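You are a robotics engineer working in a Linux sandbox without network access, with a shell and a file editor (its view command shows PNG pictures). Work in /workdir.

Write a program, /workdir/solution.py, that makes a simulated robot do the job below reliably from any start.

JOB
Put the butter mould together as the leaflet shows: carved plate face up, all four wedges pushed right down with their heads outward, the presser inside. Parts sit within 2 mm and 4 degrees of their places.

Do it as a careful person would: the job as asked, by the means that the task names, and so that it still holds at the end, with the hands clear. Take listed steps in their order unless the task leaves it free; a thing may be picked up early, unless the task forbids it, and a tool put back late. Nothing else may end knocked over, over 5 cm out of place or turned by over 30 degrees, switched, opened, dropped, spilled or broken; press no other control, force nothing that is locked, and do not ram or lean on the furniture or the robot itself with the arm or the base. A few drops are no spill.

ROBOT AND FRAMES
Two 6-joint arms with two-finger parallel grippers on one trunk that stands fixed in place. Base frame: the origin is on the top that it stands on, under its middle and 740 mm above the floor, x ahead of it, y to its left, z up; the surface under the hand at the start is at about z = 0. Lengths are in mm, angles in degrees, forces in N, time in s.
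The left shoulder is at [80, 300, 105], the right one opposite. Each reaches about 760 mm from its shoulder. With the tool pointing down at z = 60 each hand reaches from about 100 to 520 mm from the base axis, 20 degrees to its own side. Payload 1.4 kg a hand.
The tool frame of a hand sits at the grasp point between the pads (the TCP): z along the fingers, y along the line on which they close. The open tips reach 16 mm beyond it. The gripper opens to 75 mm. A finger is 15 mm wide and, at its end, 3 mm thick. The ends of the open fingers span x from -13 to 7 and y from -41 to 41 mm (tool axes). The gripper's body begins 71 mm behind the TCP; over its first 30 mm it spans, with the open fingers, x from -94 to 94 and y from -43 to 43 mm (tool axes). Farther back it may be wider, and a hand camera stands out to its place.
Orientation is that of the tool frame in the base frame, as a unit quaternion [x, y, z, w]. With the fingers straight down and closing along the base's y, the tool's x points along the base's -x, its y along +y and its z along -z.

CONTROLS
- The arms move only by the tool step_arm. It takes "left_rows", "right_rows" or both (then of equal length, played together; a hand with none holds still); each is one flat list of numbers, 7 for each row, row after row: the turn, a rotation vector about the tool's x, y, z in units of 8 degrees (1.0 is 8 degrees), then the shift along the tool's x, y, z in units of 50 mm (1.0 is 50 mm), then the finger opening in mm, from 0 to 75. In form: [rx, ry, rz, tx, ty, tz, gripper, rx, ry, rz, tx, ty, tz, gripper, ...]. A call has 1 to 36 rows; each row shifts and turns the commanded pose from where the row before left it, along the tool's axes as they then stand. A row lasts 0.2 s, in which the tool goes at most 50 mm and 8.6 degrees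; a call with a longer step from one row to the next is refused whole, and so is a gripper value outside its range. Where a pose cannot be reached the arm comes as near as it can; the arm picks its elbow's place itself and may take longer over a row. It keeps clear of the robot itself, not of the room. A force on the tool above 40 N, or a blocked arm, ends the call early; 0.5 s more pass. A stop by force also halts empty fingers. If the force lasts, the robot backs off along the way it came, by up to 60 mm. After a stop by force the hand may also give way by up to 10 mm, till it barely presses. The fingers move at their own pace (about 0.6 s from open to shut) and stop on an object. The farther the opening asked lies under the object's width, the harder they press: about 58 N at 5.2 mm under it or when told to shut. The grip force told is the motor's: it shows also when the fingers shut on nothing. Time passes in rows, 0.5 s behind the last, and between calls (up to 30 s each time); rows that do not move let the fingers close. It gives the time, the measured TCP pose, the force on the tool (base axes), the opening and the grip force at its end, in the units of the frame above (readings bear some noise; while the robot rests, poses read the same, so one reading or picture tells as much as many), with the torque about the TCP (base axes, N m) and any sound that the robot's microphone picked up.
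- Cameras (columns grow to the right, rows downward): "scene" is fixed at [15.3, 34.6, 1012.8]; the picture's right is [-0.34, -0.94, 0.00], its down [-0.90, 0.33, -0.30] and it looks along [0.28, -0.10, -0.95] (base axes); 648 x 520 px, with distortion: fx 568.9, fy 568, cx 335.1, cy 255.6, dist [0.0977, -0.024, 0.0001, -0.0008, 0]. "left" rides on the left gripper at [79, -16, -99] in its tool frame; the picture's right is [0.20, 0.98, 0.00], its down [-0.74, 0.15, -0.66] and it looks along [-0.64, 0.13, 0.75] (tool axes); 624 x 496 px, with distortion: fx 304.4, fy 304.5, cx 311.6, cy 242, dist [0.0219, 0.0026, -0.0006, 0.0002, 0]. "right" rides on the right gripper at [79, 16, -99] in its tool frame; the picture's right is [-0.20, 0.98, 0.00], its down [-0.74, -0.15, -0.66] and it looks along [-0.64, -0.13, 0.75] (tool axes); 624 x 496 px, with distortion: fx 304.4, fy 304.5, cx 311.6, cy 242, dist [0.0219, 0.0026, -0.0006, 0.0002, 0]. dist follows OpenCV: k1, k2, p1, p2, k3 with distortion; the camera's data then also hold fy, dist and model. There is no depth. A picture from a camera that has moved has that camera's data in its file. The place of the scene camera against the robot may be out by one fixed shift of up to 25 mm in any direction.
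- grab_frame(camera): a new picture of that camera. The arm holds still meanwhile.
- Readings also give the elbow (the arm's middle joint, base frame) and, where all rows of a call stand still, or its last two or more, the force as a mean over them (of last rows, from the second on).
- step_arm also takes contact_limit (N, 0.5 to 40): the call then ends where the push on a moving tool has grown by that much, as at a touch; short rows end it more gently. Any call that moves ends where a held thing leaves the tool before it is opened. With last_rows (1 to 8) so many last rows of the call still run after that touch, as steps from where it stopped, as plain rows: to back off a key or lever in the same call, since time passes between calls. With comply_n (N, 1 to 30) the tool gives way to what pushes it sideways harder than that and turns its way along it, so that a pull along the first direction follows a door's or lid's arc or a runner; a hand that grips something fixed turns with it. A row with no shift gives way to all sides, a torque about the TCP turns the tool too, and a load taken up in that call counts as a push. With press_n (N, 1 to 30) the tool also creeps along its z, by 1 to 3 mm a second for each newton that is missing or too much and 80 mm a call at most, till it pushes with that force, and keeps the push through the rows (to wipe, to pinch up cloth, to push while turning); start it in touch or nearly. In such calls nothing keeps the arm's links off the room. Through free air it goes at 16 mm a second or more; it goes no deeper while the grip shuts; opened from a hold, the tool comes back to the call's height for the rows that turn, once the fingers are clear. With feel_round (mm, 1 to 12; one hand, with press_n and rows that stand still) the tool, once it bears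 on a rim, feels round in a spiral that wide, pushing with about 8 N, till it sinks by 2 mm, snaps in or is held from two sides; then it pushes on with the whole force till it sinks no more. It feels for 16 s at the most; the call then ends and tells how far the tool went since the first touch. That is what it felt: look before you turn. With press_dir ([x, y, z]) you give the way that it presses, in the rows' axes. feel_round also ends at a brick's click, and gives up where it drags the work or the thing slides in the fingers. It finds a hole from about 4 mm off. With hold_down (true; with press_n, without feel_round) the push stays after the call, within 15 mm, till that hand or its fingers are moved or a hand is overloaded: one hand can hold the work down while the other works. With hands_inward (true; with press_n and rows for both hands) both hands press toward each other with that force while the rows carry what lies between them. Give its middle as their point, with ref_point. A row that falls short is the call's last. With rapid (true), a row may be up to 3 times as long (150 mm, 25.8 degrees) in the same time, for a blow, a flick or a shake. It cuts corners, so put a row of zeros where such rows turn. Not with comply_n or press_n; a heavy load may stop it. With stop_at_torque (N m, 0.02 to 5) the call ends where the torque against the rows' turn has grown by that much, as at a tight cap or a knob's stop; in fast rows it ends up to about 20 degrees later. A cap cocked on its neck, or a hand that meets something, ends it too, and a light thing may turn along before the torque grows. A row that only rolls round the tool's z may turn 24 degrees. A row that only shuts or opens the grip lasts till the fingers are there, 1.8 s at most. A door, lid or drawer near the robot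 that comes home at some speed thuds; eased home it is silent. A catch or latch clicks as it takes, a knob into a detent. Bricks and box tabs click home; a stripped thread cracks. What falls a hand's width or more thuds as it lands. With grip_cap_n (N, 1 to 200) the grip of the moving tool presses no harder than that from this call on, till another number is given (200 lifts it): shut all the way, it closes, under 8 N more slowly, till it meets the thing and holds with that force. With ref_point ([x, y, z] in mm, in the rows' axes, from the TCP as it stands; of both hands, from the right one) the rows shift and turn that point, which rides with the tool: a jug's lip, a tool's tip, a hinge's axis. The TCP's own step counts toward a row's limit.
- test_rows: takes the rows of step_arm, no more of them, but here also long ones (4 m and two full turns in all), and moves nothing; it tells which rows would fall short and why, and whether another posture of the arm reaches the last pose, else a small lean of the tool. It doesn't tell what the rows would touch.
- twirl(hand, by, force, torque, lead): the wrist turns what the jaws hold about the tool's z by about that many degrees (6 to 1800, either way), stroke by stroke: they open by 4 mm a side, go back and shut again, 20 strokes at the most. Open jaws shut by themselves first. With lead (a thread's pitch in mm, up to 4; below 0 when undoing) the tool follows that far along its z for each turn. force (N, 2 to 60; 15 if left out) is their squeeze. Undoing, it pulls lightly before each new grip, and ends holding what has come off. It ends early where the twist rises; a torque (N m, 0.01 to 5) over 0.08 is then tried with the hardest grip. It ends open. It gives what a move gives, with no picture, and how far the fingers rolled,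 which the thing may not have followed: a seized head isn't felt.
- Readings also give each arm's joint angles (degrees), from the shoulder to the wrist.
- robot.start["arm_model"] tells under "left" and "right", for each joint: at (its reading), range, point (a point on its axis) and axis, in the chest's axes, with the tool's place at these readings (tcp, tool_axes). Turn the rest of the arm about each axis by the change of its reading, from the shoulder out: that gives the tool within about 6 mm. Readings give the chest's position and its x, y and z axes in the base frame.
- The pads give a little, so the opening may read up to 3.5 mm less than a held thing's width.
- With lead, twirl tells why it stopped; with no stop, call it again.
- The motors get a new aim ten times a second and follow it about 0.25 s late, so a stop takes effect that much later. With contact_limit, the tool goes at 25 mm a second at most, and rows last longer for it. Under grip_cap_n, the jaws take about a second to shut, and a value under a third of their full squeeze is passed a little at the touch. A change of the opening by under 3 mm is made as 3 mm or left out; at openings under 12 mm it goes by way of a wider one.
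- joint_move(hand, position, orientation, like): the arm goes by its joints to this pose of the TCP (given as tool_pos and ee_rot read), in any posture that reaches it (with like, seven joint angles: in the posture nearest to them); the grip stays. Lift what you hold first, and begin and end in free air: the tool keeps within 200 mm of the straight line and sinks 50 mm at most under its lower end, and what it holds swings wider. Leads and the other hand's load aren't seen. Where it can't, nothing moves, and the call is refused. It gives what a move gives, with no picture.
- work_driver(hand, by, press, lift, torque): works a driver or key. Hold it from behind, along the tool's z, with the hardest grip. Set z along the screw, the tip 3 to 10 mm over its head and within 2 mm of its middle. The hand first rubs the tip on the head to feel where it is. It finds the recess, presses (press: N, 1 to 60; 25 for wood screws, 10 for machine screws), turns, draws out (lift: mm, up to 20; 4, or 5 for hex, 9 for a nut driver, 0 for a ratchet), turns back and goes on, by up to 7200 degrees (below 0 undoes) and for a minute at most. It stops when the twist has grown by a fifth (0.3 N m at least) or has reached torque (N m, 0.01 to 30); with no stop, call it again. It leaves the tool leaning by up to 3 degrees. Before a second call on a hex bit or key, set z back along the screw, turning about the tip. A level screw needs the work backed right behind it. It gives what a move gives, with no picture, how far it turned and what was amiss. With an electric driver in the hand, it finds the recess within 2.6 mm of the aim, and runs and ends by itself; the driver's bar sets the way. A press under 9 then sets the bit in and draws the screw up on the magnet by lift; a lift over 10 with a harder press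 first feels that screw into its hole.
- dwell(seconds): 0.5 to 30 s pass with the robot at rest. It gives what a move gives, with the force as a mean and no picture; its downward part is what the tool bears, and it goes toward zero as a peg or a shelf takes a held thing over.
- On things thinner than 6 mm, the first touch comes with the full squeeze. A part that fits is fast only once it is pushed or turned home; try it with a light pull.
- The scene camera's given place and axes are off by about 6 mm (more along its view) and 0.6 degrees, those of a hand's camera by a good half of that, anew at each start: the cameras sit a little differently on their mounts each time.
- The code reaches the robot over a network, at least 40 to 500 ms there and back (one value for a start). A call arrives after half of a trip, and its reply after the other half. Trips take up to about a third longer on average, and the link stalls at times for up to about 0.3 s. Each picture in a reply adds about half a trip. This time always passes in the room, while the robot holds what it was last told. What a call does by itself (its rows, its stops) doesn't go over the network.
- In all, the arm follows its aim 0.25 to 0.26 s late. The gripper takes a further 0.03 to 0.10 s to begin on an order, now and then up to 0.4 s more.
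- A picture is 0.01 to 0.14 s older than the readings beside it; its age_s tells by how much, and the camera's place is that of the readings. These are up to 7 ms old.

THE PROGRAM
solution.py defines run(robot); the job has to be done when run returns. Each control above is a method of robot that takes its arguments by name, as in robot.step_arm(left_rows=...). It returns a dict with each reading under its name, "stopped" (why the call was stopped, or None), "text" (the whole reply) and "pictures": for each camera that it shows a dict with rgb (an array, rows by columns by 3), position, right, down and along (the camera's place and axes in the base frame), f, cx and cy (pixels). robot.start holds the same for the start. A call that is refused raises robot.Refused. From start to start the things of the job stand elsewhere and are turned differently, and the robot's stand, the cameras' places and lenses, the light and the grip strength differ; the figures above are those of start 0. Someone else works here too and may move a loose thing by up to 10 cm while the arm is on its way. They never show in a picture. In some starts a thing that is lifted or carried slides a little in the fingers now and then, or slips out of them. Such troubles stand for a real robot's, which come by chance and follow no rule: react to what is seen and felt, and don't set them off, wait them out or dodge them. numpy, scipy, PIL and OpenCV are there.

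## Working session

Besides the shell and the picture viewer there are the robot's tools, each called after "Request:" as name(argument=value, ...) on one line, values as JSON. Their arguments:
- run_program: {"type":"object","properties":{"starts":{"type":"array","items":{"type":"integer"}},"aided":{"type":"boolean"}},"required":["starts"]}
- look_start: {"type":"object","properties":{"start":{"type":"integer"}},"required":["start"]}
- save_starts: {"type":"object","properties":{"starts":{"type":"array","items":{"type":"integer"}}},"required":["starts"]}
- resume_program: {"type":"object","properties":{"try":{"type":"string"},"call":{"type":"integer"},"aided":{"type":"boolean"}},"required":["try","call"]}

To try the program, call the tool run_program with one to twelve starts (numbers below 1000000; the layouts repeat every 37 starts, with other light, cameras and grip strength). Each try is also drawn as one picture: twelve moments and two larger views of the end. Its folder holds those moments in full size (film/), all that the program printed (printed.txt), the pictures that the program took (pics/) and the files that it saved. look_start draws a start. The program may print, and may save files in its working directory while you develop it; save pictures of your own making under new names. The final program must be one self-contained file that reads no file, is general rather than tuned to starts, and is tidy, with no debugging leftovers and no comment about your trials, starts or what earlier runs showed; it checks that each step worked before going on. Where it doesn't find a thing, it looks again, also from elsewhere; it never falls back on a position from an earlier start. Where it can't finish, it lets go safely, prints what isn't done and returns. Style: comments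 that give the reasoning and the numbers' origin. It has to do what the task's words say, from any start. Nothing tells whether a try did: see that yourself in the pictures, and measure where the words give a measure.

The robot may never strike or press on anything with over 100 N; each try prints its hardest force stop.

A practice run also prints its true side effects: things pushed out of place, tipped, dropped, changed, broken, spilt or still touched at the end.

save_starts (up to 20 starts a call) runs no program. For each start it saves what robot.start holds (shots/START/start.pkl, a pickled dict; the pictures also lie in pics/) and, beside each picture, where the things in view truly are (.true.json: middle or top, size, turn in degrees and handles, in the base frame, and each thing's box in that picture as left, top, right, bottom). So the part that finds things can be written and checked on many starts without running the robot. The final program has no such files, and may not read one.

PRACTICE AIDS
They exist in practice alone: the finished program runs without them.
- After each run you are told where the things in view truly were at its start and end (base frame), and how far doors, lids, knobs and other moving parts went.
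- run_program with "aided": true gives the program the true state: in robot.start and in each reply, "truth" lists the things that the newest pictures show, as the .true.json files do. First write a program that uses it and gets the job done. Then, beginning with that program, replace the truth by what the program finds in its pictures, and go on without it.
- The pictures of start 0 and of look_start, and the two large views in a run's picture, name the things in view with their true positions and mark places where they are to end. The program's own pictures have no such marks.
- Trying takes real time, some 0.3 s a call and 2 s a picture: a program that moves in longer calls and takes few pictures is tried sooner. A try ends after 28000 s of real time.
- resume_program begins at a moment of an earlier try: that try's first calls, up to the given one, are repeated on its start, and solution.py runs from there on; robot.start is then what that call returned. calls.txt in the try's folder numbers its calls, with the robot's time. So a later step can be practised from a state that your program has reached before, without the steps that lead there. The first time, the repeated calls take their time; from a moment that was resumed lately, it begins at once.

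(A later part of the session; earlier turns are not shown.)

```bash
cd /workdir; cat dev/src/50_hand.py dev/src/60_bench.py
```

```text
# ---------------------------------------------------------------------------
# One arm. Poses outside this class are true poses; the robot's readings
# differ from them by joint offsets, which the pictures reveal.
# ---------------------------------------------------------------------------

# The readings are "mostly 2 to 6 degrees" off, most of it in the wrist.
OFFSET_SPREAD = np.array([1.0, 1.5, 2.0, 2.5, 2.5, 4.0])
# What the offsets leave unexplained: backlash and bending (mm, degrees).
SLACK_SPREAD = np.array([2.0, 2.0, 2.0, 0.7, 0.7, 0.7])
# A hand camera sits off its given place by a good half of 6 mm and 0.6 degrees.
MOUNT_SPREAD = np.array([2.0, 2.0, 4.0, 0.35, 0.35, 0.35])
# mm in a row of 0.2 s; the robot allows 50 mm and 8.6 degrees.
FAST, SLOW, CREEP = 42.0, 10.0, 2.5
MOST_TURN = 7.5
# Degrees for each joint, a little more than its friction holds back; the signs
# make the joints' effects on the tool nearly cancel.
SHAKE = np.array([0.7, 1.1, -1.1, 1.0, -1.0, -0.8])
DYING_AWAY = (-0.88, 0.72, -0.58, 0.47, -0.38, 0.28, -0.16, 0.0)


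class Setback(Exception):
    """A step did not work; it may be tried again."""


class Hand:
    def __init__(self, robot, side, belief):
        self.robot, self.side, self.belief, self.values = robot, side, belief, belief.values
        self.note(robot.start)
        self.aim, self.opening = self.q.copy(), 75.0
        self.load, self.load_gap = None, 0.0
        self.droop = np.zeros(6)   # how far the aim must lie beyond the joints, through weight
        self.q_seen = self.q.copy()
        self.lens = View(robot.start["pictures"][side])
        self.given_mount = inv(forward(side, self.q)) @ self.lens.given
        self.offsets, self.slack, self.mount = map(belief.enrol, (Offsets(), Unknown(), Unknown()))
        belief.declare(self.offsets, np.zeros(6), OFFSET_SPREAD)
        belief.declare(self.slack, np.eye(4), SLACK_SPREAD)
        belief.declare(self.mount, self.given_mount, MOUNT_SPREAD)
        # The offsets are such that the fingertips are only "some millimetres" off.
        gain = belief.whiten([self.offsets])
        slopes = np.array([forward(side, self.q + 0.01 * column)[:3, 3] - forward(side, self.q)[:3, 3]
                           for column in gain[belief.slots[self.offsets]].T]).T / 0.01
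        belief.absorb(gain, np.zeros(6), np.eye(6) + slopes.T @ slopes / 6.0 ** 2)

    def note(self, reply):
        read = shift(*reply[self.side + "_tool_pos"])
        read[:3, :3] = Rotation.from_quat(reply[self.side + "_ee_rot"]).as_matrix()
        self.q, self.gap = inverse(self.side, read)[0], reply[self.side + "_finger_gap"]

    def holds(self):
        return self.gap > 0.6 * self.load_gap

    def pose(self, values=None, q=None):
        values = values or self.values
        return forward(self.side, (self.q if q is None else q) + values[self.offsets]) @ values[self.slack]

    def camera(self, values=None):
        return self.pose(values) @ (values or self.values)[self.mount]

    def joints(self, tools):
        return inverse(self.side, tools @ inv(self.values[self.slack]), self.values[self.offsets])

    def points(self, opening):
        """Points on the fingers, the body, the wrist motor and the camera, in the tool's frame."""
        return np.vstack([HAND_POINTS * (1, SIGN[self.side], 1),
                          *((FINGER_POINTS + (0, opening / 2, 0)) * (1, sign, 1) for sign in BOTH)])

    def picture(self):
        """A new picture; its place also tells how far the joints have crept since the last reading."""
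        view = View(self.robot.grab_frame(camera=self.side)["pictures"][self.side])
        self.q = inverse(self.side, view.given @ inv(self.given_mount))[0]
        keep = 0.95 * np.exp(-np.abs(self.q - self.q_seen).max() / 50)
        self.values[self.slack] = pose_of(keep * vector_of(self.values[self.slack]))
        self.belief.fade(self.slack, keep, SLACK_SPREAD * np.sqrt(1 - keep ** 2))
        self.q_seen = self.q.copy()
        return view

    def play(self, aims, **options):
        """Gives the joints these aims, one for each row."""
        for first in range(0, len(aims), 36):
            rows = []
            for aim in aims[first:first + 36]:
                step = vector_of(inv(forward(self.side, self.aim)) @ forward(self.side, aim))
                rows += [*step[3:] / 8, *step[:3] / 50, self.opening]
                self.aim = aim
            reply = self.robot.step_arm(**{self.side + "_rows": [float(x) for x in rows]}, **options)
            self.note(reply)
            short = [key for key in reply if "out of reach" in key]
            if reply["stopped"] or short:
                self.aim = self.q.copy()
                raise Setback(reply["stopped"] or short[0])
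            if self.load and not self.holds():
                raise Setback(f"the {self.load.kind} has left the fingers")

    def follow(self, path, speed=FAST, shaking=False, settle=False):
        """Moves the joints along a closely sampled path, easing in and out.

        Friction leaves the tool up to 3 mm off its aim. A light shaking on the
        way, or one that dies away at the end (settle), brings that to 0.4 mm.
        """
        path = np.vstack([self.aim, np.array(path) + self.droop])
        tools = [forward(self.side, q) for q in path]
        steps = np.array([vector_of(inv(a) @ b) for a, b in zip(tools, tools[1:])])
        lengths = np.maximum(np.linalg.norm(steps[:, :3], axis=1) / speed,
                             np.linalg.norm(steps[:, 3:], axis=1) / min(MOST_TURN, speed / 2))
        along = np.r_[0, np.cumsum(lengths + 1e-6)]
        for count in itertools.count(1):
            pace = np.minimum(np.minimum(np.arange(count) + 1, count - np.arange(count)) * SLOW / speed, 1)
            if pace.sum() >= along[-1]:
                break
        marks = np.cumsum(pace) / pace.sum() * along[-1]
        aims = np.array([np.interp(marks, along, column) for column in path.T]).T
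        if shaking:
            aims[:-1] += 0.45 * np.outer((-1) ** np.arange(count - 1), SHAKE)
        if settle:
            aims = np.vstack([aims, aims[-1] + np.outer(DYING_AWAY, SHAKE)])
        self.play(np.clip(aims, LOWEST + 0.3, HIGHEST - 0.3))
        if settle:
            self.droop += 0.7 * (np.clip(self.aim - self.q, -2, 2) - self.droop)

    def line(self, *goals):
        """The joints' path for straight moves of the tool through these poses."""
        path, here = [], self.pose(q=self.aim - self.droop)
        for goal in goals:
            step = vector_of(inv(here) @ goal)
            count = int(max(norm(step[:3]) / 8, norm(step[3:]) / 3)) + 1
            path += [here @ pose_of(step * k / count) for k in range(1, count + 1)]
            here = goal
        q, room = self.joints(np.array(path))
        if room.min() < -1:
            raise Setback("out of reach")
        return q

    def move(self, *goals, speed=SLOW, **how):
        self.follow(self.line(*goals), speed, **how)

    def grip(self, opening):
        self.opening = opening
        self.play([self.aim])

    def relax(self):
        """Takes the aim back to where the tool stands, so that it no longer pushes."""
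        self.follow([self.q], SLOW)

    def lifted(self, tool, height):
        """The joints for the tool raised by so much, leaning outward as little as the arm's reach allows."""
        q, room = self.joints(tool)
        about = shift(*tool[:3, 3]) @ rz(q[0])
        leaning = shift(z=height) @ about @ LEANS @ inv(about) @ tool
        joints, rooms = self.joints(leaning)
        good = np.flatnonzero(rooms > min(3.0, room - 0.5))
        return joints[good[0]] if len(good) else None

    def sink(self, tool, height, settle=False):
        """Comes down from above till the hand is that high over a pose."""
        above = self.pose()[2, 3] - tool[2, 3]
        path = [self.lifted(tool, h) for h in np.linspace(above, height, int(abs(above - height) / 8) + 2)]
        if path[-1] is None:
            raise Setback("out of reach")
        self.follow([q for q in path if q is not None], 2 * SLOW, settle=settle)


LEANS = np.array([ry(-angle) for angle in np.arange(0, 75, 0.5)])

# ---------------------------------------------------------------------------
# The bench: two hands, the things, looking at them and getting past them
# ---------------------------------------------------------------------------

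STOCK = {"board": 1, "plate": 1, "side": 2, "end": 2, "wedge": 4, "presser": 1, "block": 1, "rack": 1}
PARKED = np.array([40.0, -30.0, 95.0, 85.0, 0.0, 0.0])  # folded over its foot and swung aside (left arm)
# The leaflet and the walls stand beyond the work, so no hand swings about farther out than this.
AHEAD, ASIDE = 490.0, 640.0
# Shares of a thing's edges that are found where they are expected. A right
# pose gives about 0.85, and a wrong one seldom more than 0.4.
SURE, GOOD, SEEN = 0.9, 0.72, 0.58
# More doubt to try where a thing may have been nudged, sit askew on its seat, or have slid between the pads.
NUDGED = [np.array([8, 8, 0, 0, 0, 3])]
ASKEW = [np.array([4, 4, 6, 5, 5, 4])]
SLID = [np.array([3, 0.3, 3, 0.5, 4, 0.5]), np.array([10, 0.5, 10, 1, 15, 1])]
# The middle of the work space first, then all round it.
SURVEY = [(330, 300), (330, -300), (330, 0), (300, 560), (260, -520), (520, 150), (520, -150), (160, 0),
          (500, 450), (480, -450), (720, 0)]


def flat(mm, degrees):
    """The doubt about a thing that lies on something level."""
    return np.array([mm, mm, 0, 0, 0, degrees])


def in_free_air(points):
    return points[:, 0].max() < AHEAD and np.abs(points[:, 1]).max() < ASIDE and STAND.depth(points).min() > 15


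class ThingFit(Fit):
    """The fit of some things, or else of the fingers, to a picture of a hand's camera."""

    def __init__(self, view, hand, fitted=(), around=()):
        self.belief, self.things = hand.belief, [*fitted, *(thing for thing in around if thing not in fitted)]
        keys = [hand.offsets, hand.slack, hand.mount, *fitted] if fitted else [hand.mount]
        keys += {thing.root: 0 for thing in fitted if thing.root not in keys}
        self.gain = self.belief.whiten(keys)
        items = [Item(thing.solid, thing in fitted) for thing in self.things]
        items += [Item(FINGERS[sign], not fitted, False, 1.2) for sign in BOTH] + [Item(BODY, False, False)]

        def poses_of(x):
            values = self.belief.tried(keys, self.gain @ x)
            eye, tool = inv(hand.camera(values)), inv(values[hand.mount])
            return ([eye @ thing.pose(values) for thing in self.things]
                    + [tool @ shift(y=sign * hand.gap / 2) for sign in BOTH] + [tool])

        super().__init__(view, items, poses_of, self.gain.shape[1])

    def tally(self, things=None):
        """How many edge points of these things, or of all, were found, and how many are in sight."""
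        chosen = slice(None) if things is None else [self.things.index(thing) for thing in things]
        return self.found[chosen].sum(), self.count[chosen].sum()

    def share(self, things=None):
        found, count = self.tally(things)
        return found / max(count, 1)

    def merit(self):
        found, count = self.tally()
        return found - (count - found)

    def accept(self):
        self.belief.absorb(self.gain, self.x, self.information)


class Bench:
    def __init__(self, robot):
        self.robot, self.belief = robot, Belief()
        self.values = self.belief.values
        self.hands = [Hand(robot, side, self.belief) for side in SIGN]
        self.things = [self.belief.enrol(Thing(kind, self.values)) for kind, n in STOCK.items() for _ in range(n)]
        self.board, self.block, self.rack = (self.all(kind)[0] for kind in ("board", "block", "rack"))
        self.block_home = None   # where the block belongs, once it has been moved
        for part, pose in zip(self.all("side") + self.all("end"), PLACES_IN_RACK):
            self.put(part, self.rack, pose, np.array([2, 0.7, 0.2, 1, 0.1, 0.5]))
        for part, pose in zip(self.all("wedge"), PLACES_IN_BLOCK):
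            self.put(part, self.block, pose, np.array([1, 0.5, 0.5, 1, 1.5, 1.5]))
        for hand in self.hands:
            # The open fingers' outlines show how the camera sits on the hand.
            fit = ThingFit(hand.lens, hand).search().polish()
            if fit.share() > SEEN:
                fit.accept()

    def all(self, kind):
        return [thing for thing in self.things if thing.kind == kind]

    def group(self, head):
        """A thing with all that stands in or on it."""
        return [thing for thing in self.things if head in (thing, thing.parent)]

    def put(self, thing, parent, pose, spread):
        thing.parent = parent
        self.belief.declare(thing, pose, spread)

    def forget(self, thing):
        thing.last_place = thing.pose()[:2, 3]
        thing.parent = thing.seat = None
        del self.values[thing]

    # -- looking ------------------------------------------------------------

    def in_view(self, view, hand):
        eye = inv(hand.camera())
        found = []
        for thing in self.things:
            if thing.known:
                points = apply(eye @ thing.pose(), thing.solid.points[::5])
                if np.any((points[:, 2] > 30) & view.shows(view.project(points), -30)):
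                    found.append(thing)
        return found

    def look(self, hand, doubtful=(), view=None):
        """Takes a picture and corrects what is known.

        Returns for each thing whether it is where it was expected, as far as the
        picture tells. A loose thing that plainly is not, is forgotten.
        """
        view = view or hand.picture()
        things, groups, verdicts = self.in_view(view, hand), {}, {}
        for thing in things:
            groups.setdefault(thing if thing in doubtful else thing.root, []).append(thing)
        for head in groups:
            if head.root is head:
                self.belief.loosen(head, np.full(6, 0.15) if head.held else flat(0.2, 0.05))

        def note(fit, head):
            for thing in groups[head]:
                found, count = fit.tally([thing])
                if count >= 25 and not 0.3 < found / count < 0.5:
                    verdicts[thing] = bool(found / count >= 0.5)
            found, count = fit.tally(groups[head])
            verdicts.pop(head, None)
            if count >= (25 if fit.share(groups[head]) > SEEN else 50):
                verdicts[head] = bool(fit.share(groups[head]) > SEEN)

        # What stands where it was shows where the camera is; the rest is then sought one by one.
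        steady = [head for head in groups if not head.held and head not in doubtful]
        while steady:
            fit = ThingFit(view, hand, [thing for head in steady for thing in groups[head]], things).search().polish()
            poor = [head for head in steady if fit.share(groups[head]) < GOOD and fit.tally(groups[head])[1] >= 10]
            if not poor:
                if fit.tally()[0] >= 25:
                    fit.accept()
                    for head in steady:
                        note(fit, head)
                break
            steady = [head for head in steady if head not in poor]
        for head in sorted(groups, key=lambda thing: thing.root is not thing or thing.held):
            if head not in steady:
                note(self.follow_up(view, hand, head, groups[head], things), head)
        for head in groups:
            if head.parent is None and verdicts.get(head) is False:
                self.forget(head)
        return verdicts

    def follow_up(self, view, hand, head, group, things):
        """Fits a group where it is expected, then with more doubt; that must fit clearly better to count."""
        before, best = self.belief.state(), None
        for doubt in [np.zeros(6), *(SLID if head.held else ASKEW if head.parent else NUDGED)]:
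            self.belief.restore(before)
            self.belief.loosen(head, doubt)
            fit = ThingFit(view, hand, group, things).search()
            fit = (fit.search(6) if doubt.any() else fit).polish()
            if best is None or fit.merit() > best.merit() + max(20, 0.15 * best.tally()[1]):
                best, state = fit, self.belief.state()
            if best.share() > SURE or best.tally()[1] < 25:
                break
        self.belief.restore(before)
        if best.share() > SEEN and best.tally()[1] >= 25:
            self.belief.restore(state)
            best.accept()
        return best

    def sight(self, hand, q, thing):
        """How many edge points of a thing and its parts a hand would see from these joint angles."""
        now, hand.q = hand.q, q
        fit = ThingFit(hand.lens, hand, self.group(thing), self.group(hand.load))
        edges, hand.q = Edges(hand.lens, fit.items, fit.poses_of(fit.x), 3), now
        return len(edges.points)

    # -- searching ----------------------------------------------------------

    def missing(self):
        return [thing for thing in self.things if thing.root is thing and not thing.known]

    def view_point(self, point, distance, slant=0):
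        """Brings a camera to look at a point from about that far and that slant. Returns its hand, if one can."""
        ways = np.array(list(itertools.product(range(0, 360, 30), range(0, 65, 10), range(0, 360, 20),
                                               (0.85, 1.0, 1.3, 1.7, 2.2))))
        eyes = np.tile(np.eye(4), (len(ways), 1, 1))
        eyes[:, :3, :3] = Rotation.from_euler("ZYZ", ways[:, :3], degrees=True).as_matrix()
        eyes[:, :3, 3] = (*point, 30) + eyes[:, :3, 2] * distance * ways[:, 3:]
        options = []
        for hand in self.hands:
            # The fingers fill the picture's lower half, so the point goes 18 degrees above its middle.
            tools = eyes @ DOWN @ inv(self.values[hand.mount] @ rx(18))
            joints, rooms = hand.joints(tools)
            costs = (np.abs(ways[:, 1] - slant) + 60 * np.abs(ways[:, 3] - 1) + np.abs(joints[:, 4:]).sum(1) / 15
                     + norm(point - foot_of(hand.side)[:2]) / 15)
            options += [(costs[k], hand, tools[k], joints[k]) for k in np.flatnonzero(rooms > 4)]
        points, safe = {hand: self.moving_points(hand) for hand in self.hands}, self.safe_height()
        for _, hand, tool, q in sorted(options, key=lambda option: option[0]):
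            there = apply(tool, points[hand])
            if there[:, 2].min() > safe and in_free_air(there):
                self.park(self.other(hand))
                hand.opening = 0.0
                self.cross(hand, q, settle=True)
                return hand
        return None

    def likely_places(self, view, hand, low=(120, -700), high=(820, 780)):
        """(score, thing, pose) for the missing things in a picture of a hand or of the scene, the best first."""
        if hand:
            self.look(hand, view=view)
            known = ThingFit(view, hand, around=self.in_view(view, hand))
            wood = WoodMap(view, hand.camera(), known.items, known.poses_of(known.x), low, high)
        else:
            # The scene camera may be out by 25 mm, so the known things get a wide berth.
            known = [thing for thing in self.things if thing.known]
            wood = WoodMap(view, view.given, [Item(thing.solid, grow=15.0) for thing in known],
                           [inv(view.given) @ thing.pose() for thing in known], low, high)
        places = []
        for root in self.missing():
            group = self.group(root)
            for rest in RESTS[root.kind]:
                poses = [thing.pose({**self.values, root: rest}) for thing in group]
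                places += [(score, root, pose @ rest)
                           for score, pose in wood.places([thing.solid for thing in group], poses, 4)]
        return sorted(places, key=lambda place: -place[0])

    def identify(self, point, size, slant):
        """Looks closely at a point and takes the missing thing that fits best there, if any does."""
        hand = self.view_point(point, 210 + 1.4 * size, slant)
        if not hand:
            return
        view = hand.picture()
        places = self.likely_places(view, hand, point - 70, point + 70)
        before, best, state = self.belief.state(), None, None
        for score, root, pose in places:
            if score > max(1.35, places[0][0] - 0.3):
                # Till the arm's errors are known, the place may be some centimetres off.
                self.belief.declare(root, pose, flat(40, 8))
                things = self.in_view(view, hand)
                fit = ThingFit(view, hand, [thing for thing in things if thing.root is root], things)
                fit.search(12).search(6).search(3).polish()
                # Plate and presser have the same outline, but only the plate is carved.
                right_kind = root.kind not in ("plate", "presser") or \
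                    looks_carved(view, fit.poses_of(fit.x)[0]) == (root.kind == "plate")
                if right_kind and fit.share() > GOOD and (best is None or fit.merit() > best.merit()):
                    best, state = fit, self.belief.state()
                self.belief.restore(before)
        if best:
            self.belief.restore(state)
            best.accept()

    def search(self, wanted):
        """Finds those of the wanted things whose places are not known.

        The scene camera, then the hands from here and there, give leads. A thing in
        full view scores about 1.8; a second round, from lower down, takes up weaker leads.
        """
        points = [thing.last_place for thing in self.missing() if thing.last_place is not None]
        for (slant, enough), point in itertools.product(((0, 1.6), (30, 1.42)), [None, *points, *np.array(SURVEY)]):
            if all(thing.known for thing in wanted):
                return
            tried = []
            for score, root, pose in self.leads(point, slant):
                lead = apply(pose, root.solid.middle)[:2]
                if score > enough and not root.known and all(norm(lead - other) > 80 for other in tried) \
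                        and self.clearance(np.array([[*lead, 5]])) > 10:
                    tried.append(lead)
                    self.identify(lead, root.solid.radius, slant + 25)
        for thing in wanted:
            if not thing.known:
                raise Setback(f"the {thing.root.kind} is nowhere to be seen")

    def leads(self, point, slant):
        """Likely places round a point, or all over the table as the scene camera shows it."""
        if point is None:
            for hand in self.hands:
                self.park(hand)
            return self.likely_places(View(self.robot.grab_frame(camera="scene")["pictures"]["scene"]), None)
        hand = self.view_point(point, 400, slant)
        return self.likely_places(hand.picture(), hand) if hand else []

    # -- keeping clear ------------------------------------------------------

    def other(self, hand):
        return self.hands[hand is self.hands[0]]

    def obstacles(self, ignore=()):
        return [thing for thing in self.things if thing.known and not thing.root.held and thing not in ignore]

    def clearance(self, points, ignore=(), far=40.0):
        """The least distance of points from the things that are not held, up to far."""
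        least = far
        for solid, pose in [(STAND, np.eye(4)), *((thing.solid, thing.pose()) for thing in self.obstacles(ignore))]:
            local = apply(inv(pose), points)
            near = local[np.all((local > solid.corners.min(0) - least) & (local < solid.corners.max(0) + least), -1)]
            if len(near):
                least = min(least, solid.depth(near).min())
        return least

    def safe_height(self):
        """20 mm over the tallest thing; a seated wedge, at 95 mm, is taller than any loose part."""
        return 20 + max([95, *(apply(thing.pose(), thing.solid.corners)[:, 2].max() for thing in self.obstacles())])

    def moving_points(self, hand):
        """Points on a hand and on what it carries, in the tool's frame."""
        carried = self.group(hand.load) if hand.load else []
        return np.vstack([hand.points(hand.gap if hand.load else max(hand.gap, hand.opening))]
                         + [apply(inv(hand.pose()) @ thing.pose(), thing.solid.points[::3]) for thing in carried])

    def way_up(self, hand, tool):
        """The joints' path straight up from a pose, till the hand and its load are over everything."""
        path, points, safe = [], self.moving_points(hand), self.safe_height()
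        for height in np.arange(0, 400, 8.0):
            q = hand.lifted(tool, height)
            if q is None:
                break
            path.append(q)
            if apply(hand.pose(q=q), points)[:, 2].min() > safe:
                break
        if not path:
            raise Setback("out of reach")
        return path

    def cross(self, hand, goal, settle=False):
        """Lifts the hand and takes it to these joint angles, folding the arm as far as a safe swing needs."""
        up, points, safe = self.way_up(hand, hand.pose()), self.moving_points(hand), self.safe_height()
        start = up[-1]
        short = np.abs(goal - start).max() < 12
        for fold in np.arange(0, 1.01, 0.1):
            a, b = (q + fold * (PARKED - q) * [0, 1, 1, 1, 0, 0] for q in (start, goal))
            swept = np.vstack([apply(hand.pose(q=q), points) for q in np.linspace(a, b, 12)])
            if short or (swept[:, 2].min() > safe - 5 and in_free_air(swept)):
                break
        legs = [np.linspace(p, q, int(np.abs(q - p).max() / 3) + 2) for p, q in ((start, a), (a, b), (b, goal))]
        hand.follow(np.vstack([up, *legs]), settle=settle)

    def park(self, hand):
        q = PARKED * [SIGN[hand.side], 1, 1, 1, 1, 1]
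        if np.abs(hand.q - q).max() > 5:
            self.cross(hand, q)

    def go_above(self, hand, tool):
        """Takes the hand to a safe height over a pose, with the other one out of its way."""
        self.park(self.other(hand))
        self.cross(hand, self.way_up(hand, tool)[-1], settle=True)
```

```bash
cd /workdir; cat dev/src/70_plan.py dev/debug.py
```

```text
# ---------------------------------------------------------------------------
# Planning: which hand takes which part, how, and to which seat
# ---------------------------------------------------------------------------


class Grip:
    """The tool's pose in a part's frame. Leaning about the closing line is what extends an arm's reach."""

    def __init__(self, pose, width, opening, cost=0.0):
        self.pose, self.width, self.opening, self.cost = pose, width, opening, cost


def from_above(point, yaws, width, opening, toward_camera=0.0, penalty=0.0):
    return [Grip(shift(*point) @ rz(yaw) @ shift(-toward_camera) @ ry(lean) @ DOWN, width, opening,
                 (lean / 20) ** 2 + penalty) for yaw in yaws for lean in range(-65, 41, 5)]


GRIPS = {
    "plate": from_above((0, 0, TIP + 1.5), (0, 180), 56, 75),
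    # Held 15 mm off its middle, a side shows its near tenon to the camera.
    "side": from_above((0, 0, 60), (0, 180), 15, 32, 15),
    "end": from_above((0, 0, 66), (0, 180), 14, 30, 5),
    "wedge": from_above((10, 0, 70), (0, 180), 7, 25) + from_above((9.8, 0, 70), (90, 270), 20, 33, penalty=1),
    "presser": from_above((0, 0, 74), range(0, 360, 15), 28, 55),
    # A leaning hand clears the wedges only near the block's end.
    "block": from_above((0, 0, 24), (0, 180), 44, 66) + from_above((0, 0, 24), (0, 180), 44, 66, 45, 1),
}


def fingertips_on(point):
    """Poses in which the shut fingers' lowest edge touches a point."""
    edge = FINGER_POINTS * (1, 0, 1)
    pushes = from_above(point, (0, 90, 180, 270), 0, 0)
    for push in pushes:
        points = apply(push.pose, edge)
        push.pose = shift(*point - points[points[:, 2] < points[:, 2].min() + 0.5].mean(0)) @ push.pose
    return pushes


PUSHES = fingertips_on((8, 0, 74))
# How far a part must rise, without turning, to come free of where it stands.
LIFT = {"plate": 15, "side": 18, "end": 18, "wedge": 30, "presser": 15, "block": 15}


class Seat:
    """A place for a part, on a holder or on the table (None).

    poses: one, or two where the part fits either way round. From there, hover is
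    the shift at which it is free of all else, and gate the shift just short of the
    first touch. rim is the height of the last edge that it must get past, and last
    the height at which it is let go.
    """

    def __init__(self, kind, holder, poses, hover, gate, rim=0.0, last=0.0):
        self.kind, self.holder, self.poses, self.rim, self.last = kind, holder, poses, rim, last
        self.hover, self.gate = np.array(hover, float), np.array(gate, float)

    def frame(self):
        return self.holder.pose() if self.holder else np.eye(4)

    def way_in(self, pose):
        return [self.frame() @ shift(*step) @ pose for step in (self.hover, self.gate, (0, 0, self.last))]


def mould_seats(board):
    """The leaflet's steps in order, each with its seats."""
    def either_way(x, y, z, yaw=0):
        return [shift(x, y, z) @ rz(yaw + half) for half in (0, 180)]

    # The wedge's head comes to rest on the tenon, and its back against the end. It is
    # let go 15 mm early, because leaning fingers would meet the end's top.
    wedge_z = GROOVE_FLOOR + TENON_TOP - 37.8
    return [
        [Seat("plate", board, either_way(0, 0, BOARD_TOP), (0, 0, 18), (0, 0, 12), 5)],
        [Seat("side", board, either_way(0, y * SIDE_Y, GROOVE_FLOOR), (0, 4 * y, 22), (0, y, 9), 5) for y in BOTH],
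        [Seat("end", board, either_way(x * 77, 0, BOARD_TOP, 90), (x * 50, 0, 10), (x * 45, 0, 2)) for x in BOTH],
        [Seat("wedge", board, [shift(x * 85, y * SIDE_Y, wedge_z) @ rz(90 - 90 * x)], (x * 6, 0, 46), (x, 0, 42),
              37.8, 15) for x in BOTH for y in BOTH],
        [Seat("presser", board, either_way(0, 0, PLATE_TOP), (0, 0, 73), (0, 0, 69), 54)]]


def table_seat(thing, pose):
    return Seat(thing.kind, None, [pose], (0, 0, 25), (0, 0, 8))


class Plan:
    def __init__(self, cost, hand, part, grip, seat, pose):
        self.cost, self.hand, self.part, self.grip, self.seat, self.pose = cost, hand, part, grip, seat, pose

    def tool(self, step):
        """Where the tool must be for the held part to be at its seat, moved by step in the holder's axes."""
        return self.seat.frame() @ step @ self.pose @ inv(self.part.values[self.part])

    def miss(self):
        """The part's shift and turn from its seat, in the holder's axes."""
        pose = inv(self.seat.frame()) @ self.part.pose()
        return np.r_[pose[:3, 3] - self.pose[:3, 3], vector_of(pose @ inv(self.pose))[3:]]


def grips_for(part):
    if part.held:
        return [Grip(inv(part.values[part]), part.parent.load_gap, min(part.parent.load_gap + 15, 75))]
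    return GRIPS[part.kind]


def strain(bench, part, poses, grips=None):
    """A cost for each hand and grip with the part at all these poses: high near a joint's limit."""
    tools = np.array(poses)[..., None, :, :] @ np.array([grip.pose for grip in grips or grips_for(part)])
    rooms = np.stack([hand.joints(tools)[1] for hand in bench.hands], -2).min(0)
    return np.where(rooms > (0.5 if part.held else 3), 12 / np.maximum(rooms, 0.5), np.inf)


def access(bench, part, poses, ignore=(), grips=None):
    """The strain, but infinite where the open hand would touch something."""
    costs, grips = strain(bench, part, poses, grips), grips or grips_for(part)
    for h, g in zip(*np.nonzero(np.isfinite(costs))):
        points = apply(grips[g].pose, bench.hands[h].points(grips[g].opening))
        points = np.vstack([apply(pose, points) for pose in poses])
        slack = 2 if part.held else 0   # a part that is held already must go where it can
        if points[:, 2].min() < 0.5 - slack or bench.clearance(points, ignore, 3.0) < 2 - slack:
            costs[h, g] = np.inf
    return costs


def taking(bench, part):
    if part.root.held:
        return np.array([[0.0 if hand is part.parent else np.inf] for hand in bench.hands])
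    here = part.pose()
    lifted = strain(bench, part, [shift(z=LIFT[part.kind]) @ here])
    return np.maximum(access(bench, part, [here]), lifted) + [grip.cost for grip in GRIPS[part.kind]]


def placing(bench, part, seat):
    return np.array([access(bench, part, seat.way_in(pose), bench.group(part)) for pose in seat.poses])


def cheapest(bench, part, seat, costs):
    p, h, g = np.unravel_index(costs.argmin(), costs.shape)
    return Plan(costs[p, h, g], bench.hands[h], part, grips_for(part)[g], seat, seat.poses[p])


def free_spots(bench, thing):
    """Poses on the table, between the arms and short of the leaflet, with room for the thing."""
    rest = RESTS[thing.kind][0]
    points = np.vstack([apply(rest @ inv(thing.pose()) @ member.pose(), member.solid.points[::4])
                        for member in bench.group(thing)])
    spots = [shift(x, y) @ rz(yaw) for x in range(190, 400, 40) for y in range(-400, 401, 40)
             for yaw in range(0, 360, 15)]
    return np.array([spot @ rest for spot in spots if apply(spot, points)[:, 0].max() < AHEAD - 40
                     and bench.clearance(apply(spot, points), bench.group(thing), 30) > 25])


def detour(bench, parts, seats):
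    """A move to a spot on the table from which the seats can be reached; wedges go there in their block."""
    part = parts[0]
    mover = bench.block if part.parent is bench.block else part
    spots, take = free_spots(bench, mover), taking(bench, mover)
    if not len(spots):
        raise Setback(f"no room to set the {mover.kind} down")
    first = (strain(bench, mover, [spots, shift(z=25) @ spots]) + take).min((1, 2))
    spots, first = spots[np.isfinite(first)], first[np.isfinite(first)]
    # What comes next is judged as if the hand had let go.
    before, parent = bench.belief.state(), mover.parent
    there = spots @ inv(mover.pose()) @ part.pose()
    bench.put(mover, None, shift(z=-500), 0)
    again = strain(bench, part, [there, shift(z=LIFT[part.kind]) @ there]) + [grip.cost for grip in GRIPS[part.kind]]
    onward = np.array([(again + placing(bench, part, seat).min(0)).min((1, 2)) for seat in seats])
    mover.parent = parent
    bench.belief.restore(before)
    # Serving one seat matters most; failing that, a spot where the next grip is easy helps.
    costs = first + np.minimum(onward.min(0), 50 + again.min((1, 2)))
    costs += np.minimum(onward, 25).sum(0) * (mover is not part) + np.linalg.norm(
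        spots[:, :2, 3] - mover.pose()[:2, 3], axis=1) / 200
    for spot in spots[np.argsort(costs)[:40]]:
        seat = table_seat(mover, spot)
        plan = cheapest(bench, mover, seat, take + placing(bench, mover, seat))
        if np.isfinite(plan.cost):
            return plan
    raise Setback(f"no hand can move the {mover.kind}")


def next_plan(bench, parts, seats):
    """The next move of a step. Like parts go to whichever seats leave the easiest moves for all of them."""
    parts = [part for part in parts if part.held] or parts
    takes = [taking(bench, part) for part in parts]
    places = [placing(bench, parts[0], seat) for seat in seats]
    plans = [[cheapest(bench, part, seat, take + place) for seat, place in zip(seats, places)]
             for part, take in zip(parts, takes)]
    choices = [[row[k] for row, k in zip(plans, order)]
               for order in itertools.permutations(range(len(seats)), len(parts))]
    plan = min(min(choices, key=lambda choice: sum(min(plan.cost, 50) for plan in choice)), key=lambda plan: plan.cost)
    return plan if np.isfinite(plan.cost) else detour(bench, parts, seats)

# ===== development only =====
import pickle, sys, time, traceback
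import warnings; warnings.simplefilter('ignore')
np.set_printoptions(suppress=True, precision=2, linewidth=170)
DBG = dict(n=0, fits=[], log=[], t0=time.time())
def overlay_all(view, fits, z=1.5, gamma=.75):
    im = (255*(np.clip(view.rgb[:,:,::-1],0,255)/255.)**gamma).astype(np.uint8)
    im = cv2.resize(im,None,fx=z,fy=z,interpolation=cv2.INTER_CUBIC)
    for fit in fits:
        e = Edges(view, fit.items, fit._poses, 3)
        if not len(e.pixels): continue
        o,w = edge_peaks(*e.strength(view,3),3); m = (w*np.exp(-.5*(o/.7)**2)).max(1)
        for (u,v),mm,b in zip((e.pixels+.5)*z-.5,m,e.bare):
            cv2.circle(im,(int(u*8),int(v*8)),5,((0,255,0) if b else (255,255,0)) if mm>.15 else (0,0,255),-1,cv2.LINE_AA,3)
    return np.ascontiguousarray(im[::-1,::-1])
_polish = Fit.polish
def polish(self,*a,**k):
    _polish(self,*a,**k); self._poses = self.poses_of(self.x); DBG['fits'].append(self); return self
Fit.polish = polish
_accept = ThingFit.accept
def accept(self):
    self._ok = True; _accept(self)
ThingFit.accept = accept
_picture = Hand.picture
def picture(self):
    DBG['view'] = _picture(self); return DBG['view']
Hand.picture = picture
def describe(f): return ('' if hasattr(f,'_ok') else 'REJ ')+' '.join('%s %d/%.2f'%(t.kind[:3],c,s/c) for t,i,c,s in zip(f.things,f.items,f.count,f.found) if i.fitted and c)
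def record(self, hand, tag, t0):
    n = DBG['n']; DBG['n'] += 1
    print('  %s %d %s call %d (%.1fs) %s'%(tag,n,hand.side[0],DBG.get('calls',0),time.process_time()-t0,' | '.join(describe(f) for f in DBG['fits'][-9:])))
    fits = [f for f in DBG['fits'] if hasattr(f,'_ok')]
    done = {t for f in fits for t,i in zip(f.things,f.items) if i.fitted}
    for f in DBG['fits'][::-1]:
        ts = {t for t,i in zip(f.things,f.items) if i.fitted}
        if not ts & done and (tag=='look' or not fits): fits.append(f); done |= ts
    cv2.imwrite('look%03d.jpg'%n, overlay_all(DBG['view'], fits), [1,80])
    V = self.belief.values
    DBG['log'].append(dict(n=n, side=hand.side, call=DBG.get('calls',0), pic=DBG.get('pic'), q=hand.q.copy(), gap=hand.gap, camera=hand.camera(), mount=V[hand.mount], offsets=V[hand.offsets],
        things=[(t.kind, t.pose(), t.held) for t in self.things if t.known], truth=DBG.get('truth')))
    DBG['fits'] = []
_look = Bench.look
def look(self, hand, *a, **k):
    DBG['fits'] = []; t0 = time.process_time()
    seen = _look(self, hand, *a, **k); DBG['hand'] = hand
    record(self, hand, 'look', t0); return seen
Bench.look = look
_identify = Bench.identify
def identify(self, *a):
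    t0 = time.process_time(); _identify(self, *a); record(self, DBG['hand'], 'IDENT', t0)
Bench.identify = identify
_likely = Bench.likely_places
def likely(self, *a):
    t0 = time.process_time(); p = _likely(self, *a)
    print('   places (%.1fs)'%(time.process_time()-t0), ' '.join('%s %.2f (%d,%d,%d)'%(t.kind[:3],s,*T[:2,3],yaw_of(T)) for s,t,T in p[:8])); return p
Bench.likely_places = likely
_carved = looks_carved
def looks_carved(view, pose):
    points = apply(pose, grid(-42, 42, -22, 22, 11, 11, 2)); size = int(16 * view.focal[0] / norm(pose[:3, 3])) | 1; light = view.rgb.sum(-1)
    darker = light / (cv2.morphologyEx(light, cv2.MORPH_CLOSE, np.ones((size, size))) + 1)
    print('   carved %.2f'%np.mean(sample(darker, view.project(points)[None]) < 0.82)); return _carved(view, pose)
_forget = Bench.forget
def forget(self, thing): print('   FORGET', thing.kind); _forget(self, thing)
Bench.forget = forget
class Spy:
    def __init__(s, robot): s.r = robot; s.start = robot.start; s.Refused = robot.Refused
    def __getattr__(s, name):
        f = getattr(s.r, name)
        def call(**k):
            r = f(**k); DBG['calls'] = DBG.get('calls',0)+1
            if name == 'grab_frame': DBG['pic'] = {a:b for a,b in r['pictures'][k['camera']].items() if a!='rgb'}
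            else: DBG['reply'] = r
            if r.get('truth'): DBG['truth'] = r['truth']
            if r.get('stopped'): print('   STOPPED', DBG['calls'], r['stopped'])
            for key in r:
                if 'sound' in key or 'hear' in key: print('   SOUND', DBG['calls'], key, r[key])
            return r
        return call
def truth_pose(t):
    n=t['name'];c=t['centre'];T=shift(c[0],c[1],t['foot_top_z'][0])@rz(t['yaw'])
    k={'mould board':'board','carved plate':'plate','mould side':'side','arched mould end':'end','wedge':'wedge','butter presser':'presser','wedge block':'block','drying rack':'rack','butter mould leaflet':'leaflet'}[n]
    if k=='end': T=T@rz(90)
    if k=='wedge': T=T@shift(-10)
    return k,T
def force(hand): return np.array(DBG['reply'][hand.side+'_wrist_force'])
def truth_survey(bench, truth):
    P = dict(truth_pose(t) for t in truth)
    for k in ('board','plate','presser','block','rack'): bench.put(bench.all(k)[0], None, P[k], flat(2,1))
def traced(name, before=None, after=None):
    f = globals()[name]
    def g(*a, **k):
        if before: before(*a, **k)
        r = f(*a, **k)
        if after: after(r, *a, **k)
        return r
    globals()[name] = g
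def now(): return 'c%d t%.0f'%(DBG.get('calls',0), DBG.get('reply',{}).get('t',0))
def tell_plan(p, bench, *a):
    print('PLAN', now(), p.part.kind, p.hand.side, 'lean %.0f'%np.degrees(np.arccos(-p.grip.pose[2,2])), 'width', p.grip.width, 'from', p.part.pose()[:3,3], 'to', 'board' if p.seat.holder else 'table', p.pose[:3,3], 'cost %.1f'%p.cost)
traced('next_plan', after=tell_plan)
traced('grasp', after=lambda r,b,p: print('  grasped gap %.1f'%p.hand.gap, 'err', vector_of(p.part.values[p.part]@p.grip.pose)))
traced('take', after=lambda r,b,p: print('  lifted', now(), 'err', vector_of(p.part.values[p.part]@p.grip.pose)))
traced('bring', after=lambda r,b,p: print('  brought', now(), p.miss()-np.r_[p.seat.gate,0,0,0], 'inhand', vector_of(p.part.values[p.part]@p.grip.pose)))
traced('rub', before=lambda p,s,r: print('rub', p.part.kind, r, 'z %.1f'%p.miss()[2]), after=lambda _,p,s,r: print('  circled', p.miss(), force(p.hand)))
for _n in ('lower_in','slide_on','set_down'): traced(_n, after=lambda r,b,p: print('  down', now(), p.miss(), force(p.hand)))
traced('size_up', after=lambda r,b,h,t,tool: print('  sized up', now(), b.sight(h,b.way_up(h,tool)[-1],t)))
traced('recover', before=lambda b,p: print('SETBACK', now(), sys.exc_info()[1]))
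traced('push_home', before=lambda b,w: print('PLAN push', now()))
_follow = Hand.follow
DBG['moves'] = []
def follow(self, path, speed=FAST, shaking=False, settle=False):
    q0, d0 = self.q.copy(), self.droop.copy()
    _follow(self, path, speed, shaking, settle)
    DBG['moves'].append(dict(side=self.side, call=DBG['calls'], q0=q0, want=np.array(path[-1]), droop=d0, aim=self.aim.copy(), q=self.q.copy(), settle=settle, shaking=shaking, speed=speed, load=self.load and self.load.kind, who=sys._getframe(1).f_code.co_name+' '+sys._getframe(2).f_code.co_name, force=force(self)))
Hand.follow = follow
_miss = Plan.miss
def miss(self):
    m = _miss(self); who = sys._getframe(1).f_code.co_name
    if who in ('release','push_home','slide_on','lower_in') and LINES[-1] != '    %s %s'%(who, m): print('    %s %s'%(who, m))
    return m
Plan.miss = miss
_run = run
_print = print
LINES = []
def print(*a): LINES.append(' '.join(str(x) for x in a))
def run(robot):
    try: _run(Spy(robot))
    except Exception as e: print(' ', traceback.format_exc()); print('CRASH', repr(e))
    finally:
        print('END', now(), 'real %.0f'%(time.time()-DBG['t0']))
        pickle.dump(DBG['log'], open('log.pkl','wb')); pickle.dump(DBG['moves'], open('moves.pkl','wb')); open('debug.txt','w').write('\n'.join(LINES)+'\n')
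        _print(' / '.join(l.strip()[:60] for l in LINES if l[:1] != ' ' and not l.startswith('PLAN'))[-330:])
```

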